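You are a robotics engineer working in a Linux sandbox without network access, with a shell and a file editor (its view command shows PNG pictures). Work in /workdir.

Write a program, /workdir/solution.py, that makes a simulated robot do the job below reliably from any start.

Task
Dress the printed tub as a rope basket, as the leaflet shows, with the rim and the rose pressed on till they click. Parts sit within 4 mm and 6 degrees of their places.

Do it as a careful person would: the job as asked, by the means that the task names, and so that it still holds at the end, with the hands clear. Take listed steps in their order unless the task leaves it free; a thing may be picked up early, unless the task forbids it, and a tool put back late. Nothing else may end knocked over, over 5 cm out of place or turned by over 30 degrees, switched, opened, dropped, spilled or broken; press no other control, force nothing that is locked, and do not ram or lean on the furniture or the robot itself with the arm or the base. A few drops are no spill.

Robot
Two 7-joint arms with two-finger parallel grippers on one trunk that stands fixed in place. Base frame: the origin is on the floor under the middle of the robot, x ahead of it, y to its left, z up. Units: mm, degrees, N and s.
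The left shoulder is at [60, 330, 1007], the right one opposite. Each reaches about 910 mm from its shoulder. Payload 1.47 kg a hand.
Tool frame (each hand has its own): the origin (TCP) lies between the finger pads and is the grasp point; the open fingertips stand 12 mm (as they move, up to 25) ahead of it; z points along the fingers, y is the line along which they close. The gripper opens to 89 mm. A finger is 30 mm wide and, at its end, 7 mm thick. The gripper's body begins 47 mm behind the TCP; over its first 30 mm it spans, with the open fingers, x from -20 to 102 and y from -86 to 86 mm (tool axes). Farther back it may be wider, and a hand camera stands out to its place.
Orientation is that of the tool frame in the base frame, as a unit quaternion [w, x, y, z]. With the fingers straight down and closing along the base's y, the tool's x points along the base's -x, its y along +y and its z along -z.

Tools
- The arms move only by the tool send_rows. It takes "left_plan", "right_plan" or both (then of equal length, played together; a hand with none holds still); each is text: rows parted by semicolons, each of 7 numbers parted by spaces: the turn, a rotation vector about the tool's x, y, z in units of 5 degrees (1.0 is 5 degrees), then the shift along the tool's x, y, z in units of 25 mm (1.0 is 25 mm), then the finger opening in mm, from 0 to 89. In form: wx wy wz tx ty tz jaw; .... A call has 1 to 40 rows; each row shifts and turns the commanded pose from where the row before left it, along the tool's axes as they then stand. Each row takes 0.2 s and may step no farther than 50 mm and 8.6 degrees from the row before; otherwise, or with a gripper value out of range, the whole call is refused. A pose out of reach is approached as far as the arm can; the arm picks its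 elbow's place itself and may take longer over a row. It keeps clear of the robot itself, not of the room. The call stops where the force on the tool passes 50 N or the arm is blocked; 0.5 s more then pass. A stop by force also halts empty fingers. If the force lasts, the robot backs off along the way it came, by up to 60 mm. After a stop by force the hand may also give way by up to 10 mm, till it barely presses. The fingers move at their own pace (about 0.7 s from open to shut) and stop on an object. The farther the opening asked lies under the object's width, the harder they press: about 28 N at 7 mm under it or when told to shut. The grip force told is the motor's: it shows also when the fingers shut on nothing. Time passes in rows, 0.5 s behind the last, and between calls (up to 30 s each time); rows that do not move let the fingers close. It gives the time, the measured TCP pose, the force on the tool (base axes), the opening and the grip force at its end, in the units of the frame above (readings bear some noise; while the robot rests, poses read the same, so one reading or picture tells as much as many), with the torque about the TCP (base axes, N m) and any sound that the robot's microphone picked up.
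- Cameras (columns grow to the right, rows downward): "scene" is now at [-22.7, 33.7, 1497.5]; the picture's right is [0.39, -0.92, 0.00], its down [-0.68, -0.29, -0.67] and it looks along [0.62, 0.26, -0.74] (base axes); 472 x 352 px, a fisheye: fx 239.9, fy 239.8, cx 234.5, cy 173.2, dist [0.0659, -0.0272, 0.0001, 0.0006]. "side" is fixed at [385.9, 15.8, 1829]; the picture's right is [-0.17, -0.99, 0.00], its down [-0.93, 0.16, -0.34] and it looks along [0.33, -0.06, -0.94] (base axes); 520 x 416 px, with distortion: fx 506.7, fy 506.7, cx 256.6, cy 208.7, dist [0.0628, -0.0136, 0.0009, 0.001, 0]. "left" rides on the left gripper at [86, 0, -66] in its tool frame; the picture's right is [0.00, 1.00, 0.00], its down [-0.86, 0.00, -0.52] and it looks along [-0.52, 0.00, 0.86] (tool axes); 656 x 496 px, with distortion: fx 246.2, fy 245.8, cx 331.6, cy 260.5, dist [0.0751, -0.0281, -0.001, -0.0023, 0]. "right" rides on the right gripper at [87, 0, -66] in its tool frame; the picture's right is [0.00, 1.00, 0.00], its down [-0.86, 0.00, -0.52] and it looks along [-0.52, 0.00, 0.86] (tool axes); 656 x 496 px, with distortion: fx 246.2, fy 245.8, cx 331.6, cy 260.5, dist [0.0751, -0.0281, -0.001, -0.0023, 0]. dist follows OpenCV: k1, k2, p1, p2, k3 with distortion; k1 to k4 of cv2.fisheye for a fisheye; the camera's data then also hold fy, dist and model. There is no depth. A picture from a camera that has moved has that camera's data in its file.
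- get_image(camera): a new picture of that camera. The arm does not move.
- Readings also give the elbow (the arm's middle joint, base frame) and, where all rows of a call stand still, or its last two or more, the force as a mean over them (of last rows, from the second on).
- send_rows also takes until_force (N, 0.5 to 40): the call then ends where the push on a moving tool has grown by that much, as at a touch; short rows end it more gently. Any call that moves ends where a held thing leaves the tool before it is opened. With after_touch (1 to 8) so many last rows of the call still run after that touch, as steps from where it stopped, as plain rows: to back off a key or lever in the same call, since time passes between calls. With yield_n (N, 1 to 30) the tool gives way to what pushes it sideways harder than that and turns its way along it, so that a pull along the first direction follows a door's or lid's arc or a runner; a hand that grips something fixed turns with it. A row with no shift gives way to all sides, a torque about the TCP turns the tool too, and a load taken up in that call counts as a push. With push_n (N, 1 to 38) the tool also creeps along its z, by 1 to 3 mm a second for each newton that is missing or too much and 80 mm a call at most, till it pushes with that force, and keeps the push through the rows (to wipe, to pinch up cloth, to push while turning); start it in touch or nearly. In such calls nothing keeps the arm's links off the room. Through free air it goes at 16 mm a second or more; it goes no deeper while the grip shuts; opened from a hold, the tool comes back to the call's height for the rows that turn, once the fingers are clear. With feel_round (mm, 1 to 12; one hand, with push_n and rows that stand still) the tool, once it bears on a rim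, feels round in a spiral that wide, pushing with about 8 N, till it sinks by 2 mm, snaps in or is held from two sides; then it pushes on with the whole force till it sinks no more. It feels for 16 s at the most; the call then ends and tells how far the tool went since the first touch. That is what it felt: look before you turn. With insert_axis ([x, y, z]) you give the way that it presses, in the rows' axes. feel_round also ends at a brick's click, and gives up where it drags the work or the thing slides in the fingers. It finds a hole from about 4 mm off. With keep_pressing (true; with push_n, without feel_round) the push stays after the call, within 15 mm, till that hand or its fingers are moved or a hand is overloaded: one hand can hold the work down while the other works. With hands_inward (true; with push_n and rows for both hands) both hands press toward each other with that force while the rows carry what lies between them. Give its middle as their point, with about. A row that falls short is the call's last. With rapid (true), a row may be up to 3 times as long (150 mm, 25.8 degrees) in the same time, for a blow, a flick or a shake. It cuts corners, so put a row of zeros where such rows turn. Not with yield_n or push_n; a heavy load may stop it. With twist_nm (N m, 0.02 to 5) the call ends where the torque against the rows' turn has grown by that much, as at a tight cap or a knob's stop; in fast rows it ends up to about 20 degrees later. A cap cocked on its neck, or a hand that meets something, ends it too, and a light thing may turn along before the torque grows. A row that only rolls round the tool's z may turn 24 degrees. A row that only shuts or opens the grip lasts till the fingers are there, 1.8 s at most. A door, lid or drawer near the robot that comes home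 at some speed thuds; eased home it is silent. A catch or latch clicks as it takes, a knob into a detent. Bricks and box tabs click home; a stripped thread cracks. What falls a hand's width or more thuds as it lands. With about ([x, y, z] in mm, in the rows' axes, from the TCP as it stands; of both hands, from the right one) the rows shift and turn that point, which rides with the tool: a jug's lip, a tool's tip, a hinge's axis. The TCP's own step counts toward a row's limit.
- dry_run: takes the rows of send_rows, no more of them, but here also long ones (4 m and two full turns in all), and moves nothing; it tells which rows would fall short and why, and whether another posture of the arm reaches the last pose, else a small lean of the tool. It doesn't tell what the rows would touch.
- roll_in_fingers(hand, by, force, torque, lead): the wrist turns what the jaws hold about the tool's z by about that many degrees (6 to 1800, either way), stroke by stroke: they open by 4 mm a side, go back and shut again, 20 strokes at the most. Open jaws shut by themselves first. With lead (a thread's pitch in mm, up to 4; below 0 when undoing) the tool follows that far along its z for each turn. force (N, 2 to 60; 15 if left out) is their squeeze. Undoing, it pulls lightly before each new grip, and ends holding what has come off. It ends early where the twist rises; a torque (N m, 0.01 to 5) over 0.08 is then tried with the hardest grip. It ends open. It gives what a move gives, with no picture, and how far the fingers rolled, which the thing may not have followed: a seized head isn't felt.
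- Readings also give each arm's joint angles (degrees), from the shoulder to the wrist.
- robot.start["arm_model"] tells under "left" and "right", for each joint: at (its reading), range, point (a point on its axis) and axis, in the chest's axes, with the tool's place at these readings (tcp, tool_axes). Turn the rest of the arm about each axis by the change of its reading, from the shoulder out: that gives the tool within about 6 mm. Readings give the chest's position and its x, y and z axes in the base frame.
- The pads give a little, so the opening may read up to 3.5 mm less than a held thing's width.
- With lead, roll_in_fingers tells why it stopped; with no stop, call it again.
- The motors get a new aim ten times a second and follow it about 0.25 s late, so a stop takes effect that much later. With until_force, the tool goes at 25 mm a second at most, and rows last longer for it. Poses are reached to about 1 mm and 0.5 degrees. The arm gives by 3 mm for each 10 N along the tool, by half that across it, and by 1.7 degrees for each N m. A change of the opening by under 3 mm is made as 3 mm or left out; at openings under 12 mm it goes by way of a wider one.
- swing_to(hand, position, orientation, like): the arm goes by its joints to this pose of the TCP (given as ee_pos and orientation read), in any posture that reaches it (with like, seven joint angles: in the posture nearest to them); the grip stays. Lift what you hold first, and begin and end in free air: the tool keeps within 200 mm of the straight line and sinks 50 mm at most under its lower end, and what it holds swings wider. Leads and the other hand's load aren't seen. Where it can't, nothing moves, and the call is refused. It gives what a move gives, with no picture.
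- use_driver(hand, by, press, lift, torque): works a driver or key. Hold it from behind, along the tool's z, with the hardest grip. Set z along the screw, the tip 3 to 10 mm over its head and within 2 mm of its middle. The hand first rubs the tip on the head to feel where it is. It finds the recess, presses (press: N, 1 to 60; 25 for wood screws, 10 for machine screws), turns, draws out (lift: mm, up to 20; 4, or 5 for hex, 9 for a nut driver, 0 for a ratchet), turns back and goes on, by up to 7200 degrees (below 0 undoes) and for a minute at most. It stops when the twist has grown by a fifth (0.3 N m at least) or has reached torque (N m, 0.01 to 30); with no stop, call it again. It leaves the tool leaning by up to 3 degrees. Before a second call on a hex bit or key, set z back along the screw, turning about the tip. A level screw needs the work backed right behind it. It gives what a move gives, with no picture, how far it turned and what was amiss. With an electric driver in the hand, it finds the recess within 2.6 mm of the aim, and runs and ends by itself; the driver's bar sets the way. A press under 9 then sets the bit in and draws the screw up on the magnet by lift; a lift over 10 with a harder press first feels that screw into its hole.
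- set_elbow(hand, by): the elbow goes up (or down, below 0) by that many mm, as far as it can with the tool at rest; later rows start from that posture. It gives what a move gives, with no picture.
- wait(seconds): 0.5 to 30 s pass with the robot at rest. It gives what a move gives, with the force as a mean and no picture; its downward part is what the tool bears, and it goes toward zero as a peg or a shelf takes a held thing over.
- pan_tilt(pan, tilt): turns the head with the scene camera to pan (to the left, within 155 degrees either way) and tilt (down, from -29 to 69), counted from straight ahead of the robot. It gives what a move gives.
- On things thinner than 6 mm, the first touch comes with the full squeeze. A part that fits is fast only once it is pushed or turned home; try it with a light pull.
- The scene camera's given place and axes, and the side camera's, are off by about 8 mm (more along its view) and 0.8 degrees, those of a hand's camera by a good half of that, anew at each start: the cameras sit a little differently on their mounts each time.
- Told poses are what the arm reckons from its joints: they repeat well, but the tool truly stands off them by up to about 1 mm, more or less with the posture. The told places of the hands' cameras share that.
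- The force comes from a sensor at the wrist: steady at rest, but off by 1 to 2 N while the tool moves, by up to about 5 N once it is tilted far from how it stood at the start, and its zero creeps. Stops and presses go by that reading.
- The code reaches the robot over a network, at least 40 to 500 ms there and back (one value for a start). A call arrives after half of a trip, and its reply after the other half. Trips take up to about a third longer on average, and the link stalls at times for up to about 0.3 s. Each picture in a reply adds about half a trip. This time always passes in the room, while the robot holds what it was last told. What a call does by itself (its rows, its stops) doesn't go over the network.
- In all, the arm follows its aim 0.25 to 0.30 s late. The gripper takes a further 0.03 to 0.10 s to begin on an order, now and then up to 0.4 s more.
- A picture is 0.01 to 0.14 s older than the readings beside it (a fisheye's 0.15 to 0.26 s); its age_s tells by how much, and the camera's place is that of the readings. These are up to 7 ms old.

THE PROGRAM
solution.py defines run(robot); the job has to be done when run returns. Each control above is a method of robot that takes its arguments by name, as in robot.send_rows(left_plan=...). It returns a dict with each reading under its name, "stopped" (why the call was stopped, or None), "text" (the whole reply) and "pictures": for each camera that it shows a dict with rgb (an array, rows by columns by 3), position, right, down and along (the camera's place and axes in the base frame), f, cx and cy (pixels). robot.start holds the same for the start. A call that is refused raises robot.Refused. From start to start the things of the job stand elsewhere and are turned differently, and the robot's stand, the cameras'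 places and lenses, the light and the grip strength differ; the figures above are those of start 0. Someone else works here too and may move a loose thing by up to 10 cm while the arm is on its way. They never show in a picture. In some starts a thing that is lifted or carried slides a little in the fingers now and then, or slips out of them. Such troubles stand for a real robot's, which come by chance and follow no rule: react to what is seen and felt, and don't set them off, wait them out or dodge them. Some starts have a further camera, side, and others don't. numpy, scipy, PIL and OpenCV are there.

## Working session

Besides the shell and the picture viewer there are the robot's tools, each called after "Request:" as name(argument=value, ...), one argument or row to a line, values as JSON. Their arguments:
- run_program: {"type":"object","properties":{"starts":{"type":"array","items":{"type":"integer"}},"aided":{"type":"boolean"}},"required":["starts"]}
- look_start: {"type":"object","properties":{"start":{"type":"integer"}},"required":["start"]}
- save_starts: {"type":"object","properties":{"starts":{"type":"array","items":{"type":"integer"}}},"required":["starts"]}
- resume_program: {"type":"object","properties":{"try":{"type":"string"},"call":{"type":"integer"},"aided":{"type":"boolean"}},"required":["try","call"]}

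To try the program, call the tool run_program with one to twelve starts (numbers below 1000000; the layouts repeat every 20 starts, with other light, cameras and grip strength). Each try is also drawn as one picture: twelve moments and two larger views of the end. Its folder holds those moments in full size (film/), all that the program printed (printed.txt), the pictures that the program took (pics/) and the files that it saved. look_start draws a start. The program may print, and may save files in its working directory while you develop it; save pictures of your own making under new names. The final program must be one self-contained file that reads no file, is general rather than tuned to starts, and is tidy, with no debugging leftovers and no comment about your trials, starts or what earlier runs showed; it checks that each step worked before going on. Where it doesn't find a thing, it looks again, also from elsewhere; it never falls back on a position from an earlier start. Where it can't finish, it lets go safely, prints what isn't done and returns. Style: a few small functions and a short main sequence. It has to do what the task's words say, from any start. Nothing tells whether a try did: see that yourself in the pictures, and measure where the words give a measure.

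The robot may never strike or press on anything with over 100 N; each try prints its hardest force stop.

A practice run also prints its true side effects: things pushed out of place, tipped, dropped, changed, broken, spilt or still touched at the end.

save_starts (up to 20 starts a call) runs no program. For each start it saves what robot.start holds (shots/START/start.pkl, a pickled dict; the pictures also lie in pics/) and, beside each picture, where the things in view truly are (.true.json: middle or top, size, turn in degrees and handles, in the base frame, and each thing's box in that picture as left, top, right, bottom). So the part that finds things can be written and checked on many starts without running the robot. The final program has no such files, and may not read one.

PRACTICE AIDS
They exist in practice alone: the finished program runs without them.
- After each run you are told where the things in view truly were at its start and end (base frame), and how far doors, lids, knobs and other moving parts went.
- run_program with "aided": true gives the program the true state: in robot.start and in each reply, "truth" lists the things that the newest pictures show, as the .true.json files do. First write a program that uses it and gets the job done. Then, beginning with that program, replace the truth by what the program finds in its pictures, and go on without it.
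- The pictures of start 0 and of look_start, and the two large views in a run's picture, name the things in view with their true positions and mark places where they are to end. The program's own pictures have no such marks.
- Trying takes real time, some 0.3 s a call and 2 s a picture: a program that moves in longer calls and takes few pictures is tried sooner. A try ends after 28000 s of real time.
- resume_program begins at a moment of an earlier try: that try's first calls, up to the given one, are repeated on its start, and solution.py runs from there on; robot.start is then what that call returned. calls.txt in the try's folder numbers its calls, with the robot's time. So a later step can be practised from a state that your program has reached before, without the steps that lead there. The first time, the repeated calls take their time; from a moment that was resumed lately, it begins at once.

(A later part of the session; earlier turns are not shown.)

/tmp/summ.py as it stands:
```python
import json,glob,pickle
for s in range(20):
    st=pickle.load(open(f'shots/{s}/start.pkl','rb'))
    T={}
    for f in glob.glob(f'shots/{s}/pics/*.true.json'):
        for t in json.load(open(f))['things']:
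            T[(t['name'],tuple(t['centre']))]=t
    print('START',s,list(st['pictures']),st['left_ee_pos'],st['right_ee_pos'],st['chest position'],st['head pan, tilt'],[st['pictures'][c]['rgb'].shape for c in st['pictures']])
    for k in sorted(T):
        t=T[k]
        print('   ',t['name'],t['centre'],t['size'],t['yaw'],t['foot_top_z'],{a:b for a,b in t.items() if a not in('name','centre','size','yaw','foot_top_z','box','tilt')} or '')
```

View /workdir/v/sides.png

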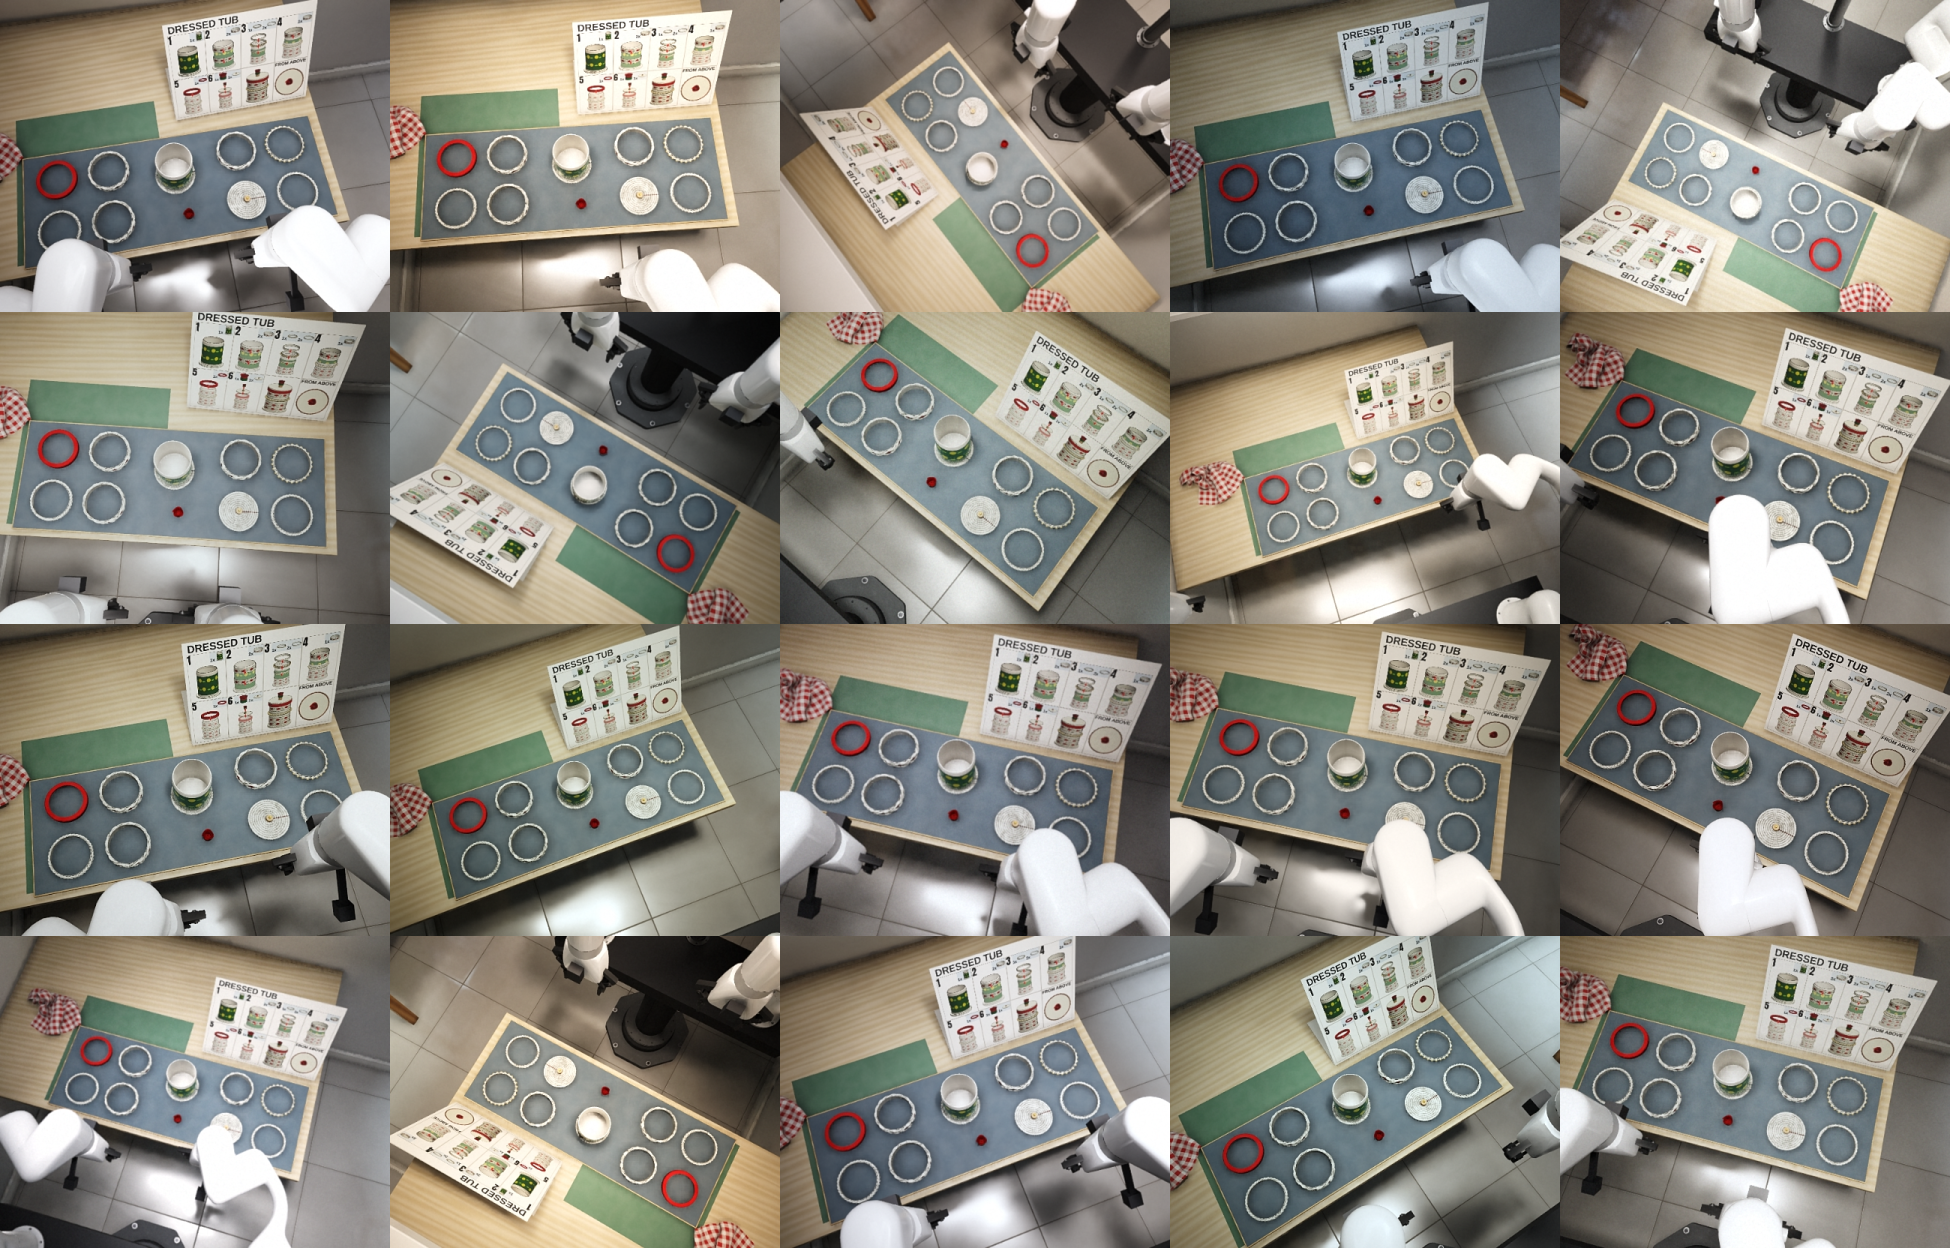

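Request:
look_start(
  start=5,
)

```text
time: 0.0
left_ee_pos: [372.6, 120.7, 1113.1]
left_orientation: [0.0, 0.0, 1.0, 0.0]
left_contact_force: [0.0, 0.0, 0.0]
left_wrist_torque: [0.0, 0.0, 0.0]
left_gripper_width: 88.9
left_grasp_force: 0.1
left_joint angles: [63.5, -21.2, -23.4, 112.1, -8.3, 87.6, -138.1]
left_elbow: [52.0, 394.0, 1298.1]
right_ee_pos: [371.4, -123.3, 1121.5]
right_orientation: [0.001, 0.0, 1.0, 0.0]
right_contact_force: [0.0, 0.0, 0.0]
right_wrist_torque: [0.0, 0.0, 0.0]
right_gripper_width: 88.9
right_grasp_force: 0.0
right_joint angles: [58.7, -20.7, -19.6, 110.8, -6.9, 88.8, -139.7]
right_elbow: [45.0, -388.0, 1299.1]
chest position: [0.1, 0.0, 1007.0]
chest axes: [[1.0, -0.0004, 0.0], [0.0004, 1.0, 0.0], [0.0, 0.0, 1.0]]
head pan, tilt: [12.6, 50.3]
pictures: runs/002_start5/pics/000_scene.png, runs/002_start5/pics/000_right.png, runs/002_start5/pics/000_left.png, runs/002_start5/pics/000_side.png
```

Request:
save_starts(
  starts=[20,21,42,103,504,1005,20006,300007,999988,777],
)

```text
shots/20: start.pkl, pics/000_scene.true.json, pics/000_right.true.json, pics/000_left.true.json, pics/000_side.true.json
shots/21: start.pkl, pics/000_scene.true.json, pics/000_right.true.json, pics/000_left.true.json, pics/000_side.true.json
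shots/42: start.pkl, pics/000_scene.true.json, pics/000_right.true.json, pics/000_left.true.json, pics/000_side.true.json
shots/103: start.pkl, pics/000_scene.true.json, pics/000_right.true.json, pics/000_left.true.json, pics/000_side.true.json
shots/504: start.pkl, pics/000_scene.true.json, pics/000_right.true.json, pics/000_left.true.json, pics/000_side.true.json
shots/1005: start.pkl, pics/000_scene.true.json, pics/000_right.true.json, pics/000_left.true.json, pics/000_side.true.json
shots/20006: start.pkl, pics/000_scene.true.json, pics/000_right.true.json, pics/000_left.true.json, pics/000_side.true.json
shots/300007: start.pkl, pics/000_scene.true.json, pics/000_right.true.json, pics/000_left.true.json, pics/000_side.true.json
shots/999988: start.pkl, pics/000_scene.true.json, pics/000_right.true.json, pics/000_left.true.json, pics/000_side.true.json
shots/777: start.pkl, pics/000_scene.true.json, pics/000_right.true.json, pics/000_left.true.json, pics/000_side.true.json
```

```bash
cd /workdir; sed -i 's/for s in range(20):/import os\nfor s in sorted(map(int,os.listdir("shots"))):/' /tmp/summ.py;  python3 /tmp/summ.py | grep -v START | sort | uniq -c; python3 -c "
import pickle,os
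for s in sorted(map(int,os.listdir('shots'))):
    st=pickle.load(open(f'shots/{s}/start.pkl','rb'))
    p=st['pictures']['left'];q=st['pictures']['right']
    print(s,p['f'],p['cx'],p['cy'],p['dist'],p['model'],q['f'],q['rgb'].shape,p['rgb'].mean((0,1)).round(), q['rgb'].mean((0,1)).round(),st['left_joint angles'])
" | cut -c1-200 | sed -n '1,8p;21,30p'
```

```text
     30     braid hoop [602.0, 190.0, 761.0] [117.0, 117.0, 25.0] -90.0 [749.0, 774.0] 
     30     braid hoop [752.0, -190.0, 761.0] [117.0, 117.0, 25.0] -90.0 [749.0, 774.0] 
     30     braid hoop [752.0, 190.0, 761.0] [117.0, 117.0, 25.0] -90.0 [749.0, 774.0] 
     30     coiled tub lid [602.0, -190.0, 765.0] [112.0, 112.0, 32.0] -90.0 [749.0, 781.0] 
     19     grey work board [677.0, 0.0, 744.0] [880.0, 320.0, 9.0] -90.0 [740.0, 749.0] 
     30     pearl hoop [752.0, -340.0, 756.0] [117.0, 117.0, 14.0] -90.0 [749.0, 763.0] 
     30     plait hoop [602.0, -340.0, 755.0] [117.0, 117.0, 12.0] -90.0 [749.0, 761.0] 
     30     plait hoop [602.0, 340.0, 755.0] [117.0, 117.0, 12.0] -90.0 [749.0, 761.0] 
     30     printed tub [712.0, 0.0, 816.0] [119.0, 119.0, 135.0] -90.0 [749.0, 884.0] 
     30     rose knob [587.0, -20.0, 762.0] [32.0, 32.0, 27.0] -90.0 [749.0, 776.0] 
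     30     satin rim [752.0, 340.0, 757.0] [115.0, 115.0, 16.0] -90.0 [749.0, 765.0] 
0 246.2 331.6 260.5 [ 0.0751 -0.0281 -0.001  -0.0023  0.    ] radial 246.2 (496, 656, 3) [136. 130. 120.] [121. 113. 107.] [40.0, -13.2, -13.4, 114.3, -3.1, 78.5, -152.5]
1 246.2 331.6 260.5 [ 0.0751 -0.0281 -0.001  -0.0023  0.    ] radial 246.2 (496, 656, 3) [93. 97. 93.] [143. 135. 123.] [-36.1, -14.8, -5.8, 110.5, -1.5, 84.4, 138.4]
2 246.2 331.6 260.5 [ 0.0751 -0.0281 -0.001  -0.0023  0.    ] radial 246.2 (496, 656, 3) [156. 148. 135.] [168. 160. 143.] [63.2, -25.3, -24.1, 117.9, -10.0, 85.6, -138.0]
3 246.2 331.6 260.5 [ 0.0751 -0.0281 -0.001  -0.0023  0.    ] radial 246.2 (496, 656, 3) [66. 72. 73.] [108. 106. 105.] [-39.7, -14.1, -2.8, 106.0, -0.7, 88.0, 137.7]
4 246.2 331.6 260.5 [ 0.0751 -0.0281 -0.001  -0.0023  0.    ] radial 246.2 (496, 656, 3) [175. 159. 145.] [141. 146. 147.] [38.7, -18.3, -14.9, 120.1, -4.7, 77.7, -154.4]
5 246.2 331.6 260.5 [ 0.0751 -0.0281 -0.001  -0.0023  0.    ] radial 246.2 (496, 656, 3) [178. 171. 162.] [138. 132. 126.] [63.5, -21.2, -23.4, 112.1, -8.3, 87.6, -138.1]
6 246.2 331.6 260.5 [ 0.0751 -0.0281 -0.001  -0.0023  0.    ] radial 246.2 (496, 656, 3) [119. 118. 114.] [120. 126. 123.] [38.8, -17.7, -14.5, 117.4, -4.4, 79.7, -154.3]
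7 246.2 331.6 260.5 [ 0.0751 -0.0281 -0.001  -0.0023  0.    ] radial 246.2 (496, 656, 3) [163. 163. 156.] [121. 120. 114.] [39.4, -15.0, -14.3, 122.3, -4.0, 72.3, -153.4]
20 246.2 331.6 260.5 [ 0.0751 -0.0281 -0.001  -0.0023  0.    ] radial 246.2 (496, 656, 3) [152. 149. 146.] [129. 123. 119.] [74.1, -14.0, -42.4, 115.4, -9.7, 75.3, -145.0]
21 246.2 331.6 260.5 [ 0.0751 -0.0281 -0.001  -0.0023  0.    ] radial 246.2 (496, 656, 3) [141. 144. 139.] [161. 162. 158.] [60.6, -31.5, -22.7, 117.2, -11.6, 92.2, -139.5]
42 246.2 331.6 260.5 [ 0.0751 -0.0281 -0.001  -0.0023  0.    ] radial 246.2 (496, 656, 3) [143. 139. 123.] [146. 140. 129.] [63.7, -32.7, -24.5, 116.3, -13.0, 93.9, -138.1]
103 246.2 331.6 260.5 [ 0.0751 -0.0281 -0.001  -0.0023  0.    ] radial 246.2 (496, 656, 3) [96. 93. 87.] [143. 142. 131.] [-52.7, -15.2, 8.2, 111.3, 2.3, 83.7, 134.9]
504 246.2 331.6 260.5 [ 0.0751 -0.0281 -0.001  -0.0023  0.    ] radial 246.2 (496, 656, 3) [156. 148. 136.] [140. 131. 119.] [52.1, -31.2, -17.2, 119.2, -8.8, 90.8, -143.2]
777 246.2 331.6 260.5 [ 0.0751 -0.0281 -0.001  -0.0023  0.    ] radial 246.2 (496, 656, 3) [139. 136. 128.] [136. 138. 135.] [69.1, -17.6, -39.1, 118.9, -11.4, 75.2, -145.9]
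1005 246.2 331.6 260.5 [ 0.0751 -0.0281 -0.001  -0.0023  0.    ] radial 246.2 (496, 656, 3) [95. 93. 88.] [164. 160. 152.] [-52.6, -14.8, 8.2, 108.7, 2.2, 85.8, 135.1]
20006 246.2 331.6 260.5 [ 0.0751 -0.0281 -0.001  -0.0023  0.    ] radial 246.2 (496, 656, 3) [127. 120. 106.] [168. 152. 133.] [69.5, -20.6, -45.3, 116.7, -14.7, 78.4, -150.9]
300007 246.2 331.6 260.5 [ 0.0751 -0.0281 -0.001  -0.0023  0.    ] radial 246.2 (496, 656, 3) [132. 134. 129.] [153. 154. 150.] [52.7, -20.0, -15.1, 110.5, -5.1, 88.8, -141.4]
999988 246.2 331.6 260.5 [ 0.0751 -0.0281 -0.001  -0.0023  0.    ] radial 246.2 (496, 656, 3) [99. 96. 94.] [122. 142. 152.] [-36.1, -15.0, -5.8, 111.3, -1.5, 83.6, 138.4]
```

View /workdir/runs/002_start5/pics/000_scene.png

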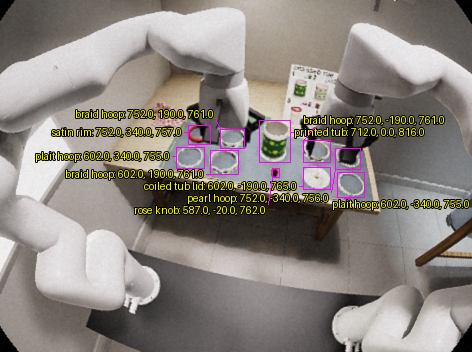

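```bash
mkdir -p /workdir/dev; cd /workdir/dev; cat > lib.py <<'E'
import numpy as np, cv2, pickle
from scipy.spatial.transform import Rotation as Rot
np.set_printoptions(precision=2, suppress=True, linewidth=160)
DOWN = np.diag([-1., 1, -1])
def rz(a): return Rot.from_euler('z', a, degrees=True).as_matrix()
def ry(a): return Rot.from_euler('y', a, degrees=True).as_matrix()
def rx(a): return Rot.from_euler('x', a, degrees=True).as_matrix()
def ori(head=0, lean=0, roll=0):
    "fingers lean toward heading by lean; roll about tool z"
    return rz(head) @ ry(-lean) @ DOWN @ rz(roll)
class Bot:
    def __init__(s, robot):
        s.r = robot; s.last = dict(robot.start); s.jaw = {h: 89 if s.last[h+'_gripper_width']>85 else 0 for h in ('left','right')}
        s.n = 0
    def pose(s, h):
        q = s.last[h+'_orientation']
        return np.array(s.last[h+'_ee_pos'], float), Rot.from_quat([*q[1:], q[0]]).as_matrix()
    def upd(s, rep):
        s.last.update(rep); return rep
    def rows(s, h, p1, R1, jaw, n):
        p, R = s.pose(h)
        w = Rot.from_matrix(R.T @ R1).as_rotvec() / n
        d = (np.array(p1) - p) / n
        out = []
        for i in range(n):
            out.append(' '.join('%.4f' % v for v in [*np.degrees(w) / 5, *(R.T @ d) / 25, jaw]))
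            R = R @ Rot.from_rotvec(w).as_matrix()
        return out
    def count(s, h, p1, R1, step, turn=8):
        p, R = s.pose(h)
        return max(1, int(np.ceil(np.linalg.norm(p1 - p) / step)), int(np.ceil(np.degrees(Rot.from_matrix(R.T @ R1).magnitude()) / turn)))
    def go(s, h, p=None, R=None, jaw=None, step=40, hold=0, **kw):
        return s.go2({h: (p, R, jaw)}, step, hold, **kw)
    def go2(s, tg, step=40, hold=0, quiet=False, **kw):
        T = {}
        for h, (p, R, jaw) in tg.items():
            p0, R0 = s.pose(h)
            if jaw is not None: s.jaw[h] = jaw
            T[h] = (p0 if p is None else np.array(p, float), R0 if R is None else R)
        n = min(40 - hold, max(s.count(h, *T[h], step) for h in T))
        plans = {h + '_plan': '; '.join(s.rows(h, *T[h], s.jaw[h], n) + ['0 0 0 0 0 0 %g' % s.jaw[h]] * hold) for h in T}
        rep = s.upd(s.r.send_rows(**plans, **kw))
        for h in T:
            p, R = s.pose(h)
            if not quiet: print('t%.1f' % rep['time'], h, 'at', p, 'err', p - T[h][0], '%.1fdeg' % np.degrees(Rot.from_matrix(R.T @ T[h][1]).magnitude()), 'F', rep[h+'_contact_force'], 'T', rep[h+'_wrist_torque'], 'w', rep[h+'_gripper_width'], rep[h+'_grasp_force'], 'stop', rep['stopped'], extra(rep))
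        return rep
    def pic(s, cam, name=None):
        rep = s.r.get_image(camera=cam)
        p = rep['pictures'][cam]
        if name:
            pickle.dump({'pic': p, 'truth': rep.get('truth'), 'poses': {h: s.pose(h) for h in ('left','right')}}, open(name + '.pkl', 'wb'))
        return p
def extra(rep):
    return [l for l in rep['text'].split('\n') if not l.startswith(('time', 'left_', 'right_', 'chest', 'head'))]
E
cat > e1.py <<'E'
def run(robot):
    b = Bot(robot)
    print(b.go('right', [500, -230, 1050], ori(0, 30))['text'])
    r=b.go('right', [720, -230, 1000], ori(0, 50))
    print(r.keys(), list(r['pictures']))
    b.pic('right', 'leaf1')
    b.go('right', [790, -150, 920], ori(0, 45))
    b.pic('right', 'leaf2')
    b.go('right', [790, -290, 920], ori(0, 45))
    b.pic('right', 'leaf3')
    b.go('right', [650, -260, 900], ori(0, -10))
    b.pic('right', 'parts_r')
    b.go('right', [700, -340, 800], ori(0, 10))
    b.pic('right', 'pearl')
    b.go('right', [700, -190, 810], ori(0, 10))
    b.pic('right', 'braid')
    b.go('right', [570, -190, 820], ori(0, 10))
    b.pic('right', 'lid')
    b.go('right', [560, -340, 800], ori(0, 10))
    b.pic('right', 'plait')
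    b.go('right', [540, -20, 830], ori(0, 10))
    b.go('right', [560, -20, 800], ori(0, 10))
    b.pic('right', 'rose')
    b.go('right', [600, -20, 860], ori(0, 50))
    b.pic('right', 'tub_side')
    b.go('right', [600, -20, 960], ori(0, 30))
    b.go('right', [700, 0, 940], ori(20, 20))
    b.pic('right', 'tub_top')
    b.go('right', [500, -230, 1050], ori(0, 0))
    b.go('left', [700, 340, 900], ori(0, 10))
    b.go('left', [700, 340, 800], ori(0, 10))
    b.pic('left', 'rim')
    b.go('left', [500, 230, 1050], ori(0, 0))
E
cat lib.py e1.py > ../solution.py
```

```text
(no output)
```

Request:
run_program(
  starts=[0],
  aided=true,
)

```text
start 0: the program ran to its end; ended at 39 s after 30 calls; force stops 0; side effects: none; picture: runs/004_start0/film.png
truly, at the start (base frame, mm): printed tub middle [712.0, 0.0, 816.0], turned -90.0 degrees; braid hoop middle [602.0, 190.0, 761.0], turned -90.0 degrees; braid hoop middle [752.0, -190.0, 761.0], turned -90.0 degrees; plait hoop middle [602.0, 340.0, 755.0], turned -90.0 degrees; pearl hoop middle [752.0, -340.0, 756.0], turned -90.0 degrees; plait hoop middle [602.0, -340.0, 755.0], turned -90.0 degrees; braid hoop middle [752.0, 190.0, 761.0], turned -90.0 degrees; coiled tub lid middle [602.0, -190.0, 765.0], turned -90.0 degrees; satin rim middle [752.0, 340.0, 757.0], turned -90.0 degrees; rose knob middle [587.0, -20.0, 762.0], turned -90.0 degrees; grey work board middle [677.0, 0.0, 744.0], turned -90.0 degrees
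truly, at the end (base frame, mm): printed tub middle [712.0, 0.0, 816.0], turned -90.0 degrees; braid hoop middle [602.0, 190.0, 761.0], turned -90.0 degrees; braid hoop middle [752.0, -190.0, 761.0], turned -90.0 degrees; plait hoop middle [602.0, 340.0, 755.0], turned -90.0 degrees; pearl hoop middle [752.0, -340.0, 756.0], turned -90.0 degrees; plait hoop middle [602.0, -340.0, 755.0], turned -90.0 degrees; braid hoop middle [752.0, 190.0, 761.0], turned -90.0 degrees; coiled tub lid middle [602.0, -190.0, 765.0], turned -90.0 degrees; satin rim middle [752.0, 340.0, 757.0], turned -90.0 degrees; rose knob middle [587.0, -20.0, 762.0], turned -90.0 degrees; grey work board middle [677.0, 0.0, 744.0], turned -90.0 degrees
t11.0 right at [ 700.5 -339.3  799. ] err [ 0.5  0.7 -1. ] 0.4deg F [0.1, -0.5, -0.1] T [0.05, 0.03, 0.01] w 88.8 0.0 stop None ["right joints allow a turn about the tool's z of: [360.0, -20.0]"]
t13.3 right at [ 701.1 -191.3  810.1] err [ 1.1 -1.3  0.1] 0.2deg F [-0.2, -0.4, 0.0] T [0.05, -0.02, 0.01] w 88.8 0.1 stop None ["right joints allow a turn about the tool's z of: [360.0, -30.0]"]
t15.7 right at [ 570.1 -188.5  819.9] err [ 0.1  1.5 -0.1] 0.4deg F [0.1, -0.2, 0.0] T [0.02, 0.02, 0.0] w 88.8 0.0 stop None ["right joints allow a turn about the tool's z of: [360.0, -50.0]"]
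t17.3 right at [ 559.2 -339.1  800.6] err [-0.8  0.9  0.6] 0.3deg F [0.2, 0.1, 0.5] T [-0.01, 0.05, 0.0] w 88.8 0.1 stop None ["right joints allow a turn about the tool's z of: [360.0, -40.0]"]
t20.6 right at [540.3 -21.4 827.8] err [ 0.3 -1.4 -2.2] 0.3deg F [0.1, -0.2, 0.2] T [0.02, 0.04, 0.0] w 88.8 0.0 stop None ["right joints allow a turn about the tool's z of: [360.0, -70.0]"]
t22.2 right at [560.2 -19.3 800. ] err [0.2 0.7 0. ] 0.3deg F [0.4, -0.2, 0.5] T [0.03, 0.08, 0.01] w 88.8 0.0 stop None ["right joints allow a turn about the tool's z of: [360.0, -60.0]"]
t24.2 right at [599.8 -20.9 861.6] err [-0.2 -0.9  1.6] 0.6deg F [0.3, -0.3, -0.1] T [0.0, 0.07, 0.04] w 88.8 0.0 stop None ["right joints allow a turn about the tool's z of: [230.0, -120.0]"]
t25.7 right at [599.8 -18.9 959.2] err [-0.2  1.1 -0.8] 0.4deg F [0.6, 0.0, 0.4] T [-0.01, 0.12, 0.02] w 88.8 0.2 stop None ["right joints allow a turn about the tool's z of: [360.0, -50.0]"]
t27.2 right at [699.3   0.2 939. ] err [-0.7  0.2 -1. ] 0.2deg F [0.2, -0.2, -0.7] T [0.02, 0.02, 0.02] w 88.8 0.1 stop None ["right joints allow a turn about the tool's z of: [360.0, -20.0]"]
t30.6 right at [ 500.9 -230.2 1049.9] err [ 0.9 -0.2 -0.1] 0.2deg F [0.3, 0.0, 0.6] T [0.0, 0.07, 0.01] w 88.8 0.0 stop None ["right joints allow a turn about the tool's z of: [340.0, 0.0]"]
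t34.0 left at [699.5 339.2 900.2] err [-0.5 -0.8  0.2] 0.3deg F [0.1, 0.1, 0.1] T [-0.03, 0.01, -0.01] w 88.8 0.1 stop None ["left joints allow a turn about the tool's z of: [0.0, -360.0]"]
t36.0 left at [700.9 341.7 799.9] err [ 0.9  1.7 -0.1] 0.4deg F [0.1, 0.0, 0.1] T [0.01, 0.01, 0.0] w 88.8 0.0 stop None ["left joints allow a turn about the tool's z of: [20.0, -360.0]"]
t39.4 left at [ 498.7  230.5 1048. ] err [-1.3  0.5 -2. ] 0.4deg F [0.0, 0.0, 0.0] T [0.01, 0.01, -0.01] w 88.8 0.1 stop None ["left joints allow a turn about the tool's z of: [0.0, -360.0]"]
```

```bash
cd /workdir; ls runs/004_start0 runs/004_start0/pics | tr '\n' ' '; head -32 runs/004_start0/printed.txt | cut -c1-250; head -5 runs/004_start0/calls.txt | cut -c1-200
```

```text
runs/004_start0: braid.pkl calls.txt film film.png leaf1.pkl leaf2.pkl leaf3.pkl lid.pkl parts_r.pkl pearl.pkl pics plait.pkl printed.txt rim.pkl rose.pkl solution.py tub_side.pkl tub_top.pkl  runs/004_start0/pics: 000_left.json 000_left.png 000_right.json 000_right.png 000_scene.json 000_scene.png 000_side.json 000_side.png 003_right.json 003_right.png 006_right.json 006_right.png 008_right.json 008_right.png 010_right.json 010_right.png 013_right.json 013_right.png 015_right.json 015_right.png 017_right.json 017_right.png 020_right.json 020_right.png 023_right.json 023_right.png 026_right.json 026_right.png 029_right.json 029_right.png 035_left.json 035_left.png t1.6 right at [ 500.1 -229.7 1050.4] err [0.1 0.3 0.4] 0.0deg F [0.0, -0.3, 0.1] T [0.01, 0.04, 0.02] w 88.8 0.1 stop None ["right joints allow a turn about the tool's z of: [360.0, -50.0]"]
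time: 1.6
left_ee_pos: [435.4, 156.3, 1064.4]
left_orientation: [-0.001, 0.001, 1.0, 0.0]
left_contact_force: [0.1, 0.0, 0.1]
left_wrist_torque: [0.01, 0.01, -0.02]
left_gripper_width: 88.8
left_grasp_force: 0.1
left_joint angles: [40.1, -13.1, -13.4, 114.3, -3.1, 78.5, -152.5]
left_elbow: [55.0, 350.0, 1304.1]
right_ee_pos: [500.1, -229.7, 1050.4]
right_orientation: [0.259, 0.0, 0.966, 0.0]
right_contact_force: [0.0, -0.3, 0.1]
right_wrist_torque: [0.01, 0.04, 0.02]
right_gripper_width: 88.8
right_grasp_force: 0.1
right_joint angles: [66.7, -35.9, -42.4, 135.9, -47.2, 51.4, -131.7]
right_elbow: [37.1, -473.2, 1267.1]
right joints allow a turn about the tool's z of: [360.0, -50.0]
chest position: [0.2, -0.4, 1007.1]
chest axes: [[1.0, -0.0001, 0.0], [0.0001, 1.0, 0.0001], [0.0, -0.0001, 1.0]]
head pan, tilt: [23.0, 47.7]
t3.8 right at [ 720.3 -230.   999.8] err [ 0.3  0.  -0.2] 0.3deg F [0.1, 0.2, 0.4] T [-0.02, 0.1, -0.01] w 88.8 0.0 stop None ["right joints allow a turn about the tool's z of: [360.0, -50.0]"]
dict_keys(['stopped', 'text', 'time', 'left_ee_pos', 'left_orientation', 'left_contact_force', 'left_wrist_torque', 'left_gripper_width', 'left_grasp_force', 'left_joint angles', 'left_elbow', 'right_ee_pos', 'right_orientation', 'right_contact_force
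t5.5 right at [ 790.2 -149.6  921.8] err [0.2 0.4 1.8] 0.6deg F [0.8, 0.1, 0.7] T [-0.01, 0.16, 0.0] w 88.8 0.1 stop None ["right joints allow a turn about the tool's z of: [360.0, -60.0]"]
t7.1 right at [ 789.2 -286.7  918.6] err [-0.8  3.3 -1.4] 0.7deg F [0.3, 1.4, 0.3] T [-0.13, 0.12, -0.1] w 88.8 0.0 stop None ["right joints allow a turn about the tool's z of: [360.0, -50.0]"]
t9.3 right at [ 650.5 -263.   900.3] err [ 0.5 -3.   0.3] 0.5deg F [0.4, 0.0, 0.6] T [0.0, 0.05, -0.01] w 88.8 0.1 stop None ["right joints allow a turn about the tool's z of: [360.0, -10.0]"]
t11.0 right at [ 700.5 -339.3  799. ] err [ 0.5  0.7 -1. ] 0.4deg F [0.1, -0.5, -0.1] T [0.05, 0.03, 0.01] w 88.8 0.0 stop None ["right joints allow a turn about the tool's z of: [360.0, -20.0]"]
t13.3 right at [ 701.1 -191.3  810.1] err [ 1.1 -1.3  0.1] 0.2deg F [-0.2, -0.4, 0.0] T [0.05, -0.02, 0.01] w 88.8 0.1 stop None ["right joints allow a turn about the tool's z of: [360.0, -30.0]"]
t15.7 right at [ 570.1 -188.5  819.9] err [ 0.1  1.5 -0.1] 0.4deg F [0.1, -0.2, 0.0] T [0.02, 0.02, 0.0] w 88.8 0.0 stop None ["right joints allow a turn about the tool's z of: [360.0, -50.0]"]
t17.3 right at [ 559.2 -339.1  800.6] err [-0.8  0.9  0.6] 0.3deg F [0.2, 0.1, 0.5] T [-0.01, 0.05, 0.0] w 88.8 0.1 stop None ["right joints allow a turn about the tool's z of: [360.0, -40.0]"]
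t20.6 right at [540.3 -21.4 827.8] err [ 0.3 -1.4 -2.2] 0.3deg F [0.1, -0.2, 0.2] T [0.02, 0.04, 0.0] w 88.8 0.0 stop None ["right joints allow a turn about the tool's z of: [360.0, -70.0]"]
1 1.6 s send_rows
2 3.8 s send_rows
3 4.0 s get_image
4 5.5 s send_rows
5 5.6 s get_image
```

View /workdir/runs/004_start0/film.png

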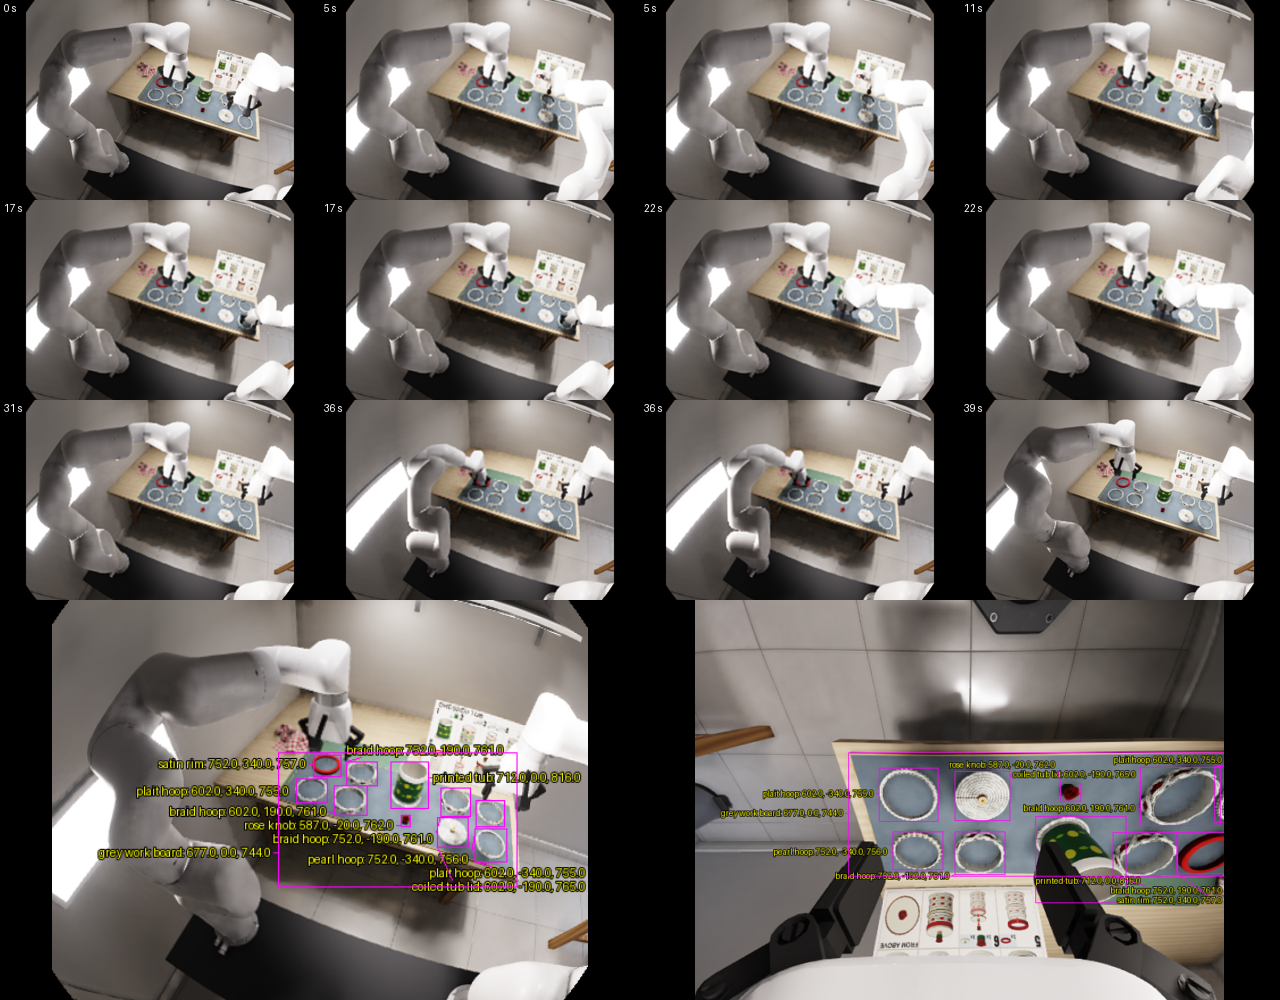

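```bash
cd /workdir; cat > dev/mont.py <<'E'
import sys,pickle,cv2,numpy as np
# usage: mont.py out cols scale files...
out,cols,sc=sys.argv[1],int(sys.argv[2]),float(sys.argv[3])
ims=[]
for f in sys.argv[4:]:
    if f.endswith('.pkl'):
        d=pickle.load(open(f,'rb')); im=d['pic']['rgb'][:,:,::-1]
    else: im=cv2.imread(f)
    if im.shape[:2]==(496,656): im=im[::-1,::-1]
    else: im=cv2.resize(im,(656,496),interpolation=cv2.INTER_CUBIC)
    im=cv2.resize(im,None,fx=sc,fy=sc,interpolation=cv2.INTER_CUBIC if sc>1 else cv2.INTER_AREA)
    cv2.putText(im,f.split('/')[-1][:-4],(5,15),0,.5,(255,0,0),1)
    ims.append(im)
while len(ims)%cols: ims.append(ims[0]*0)
cv2.imwrite(out,np.vstack([np.hstack(ims[i:i+cols]) for i in range(0,len(ims),cols)]))
E
R=runs/004_start0; python3 dev/mont.py v/a.png 2 1.5 $R/leaf2.pkl $R/leaf3.pkl;  python3 dev/mont.py v/b.png 3 1 $R/{pearl,braid,plait,lid,rose,rim,tub_side,tub_top,parts_r}.pkl
```

```text
(no output)
```

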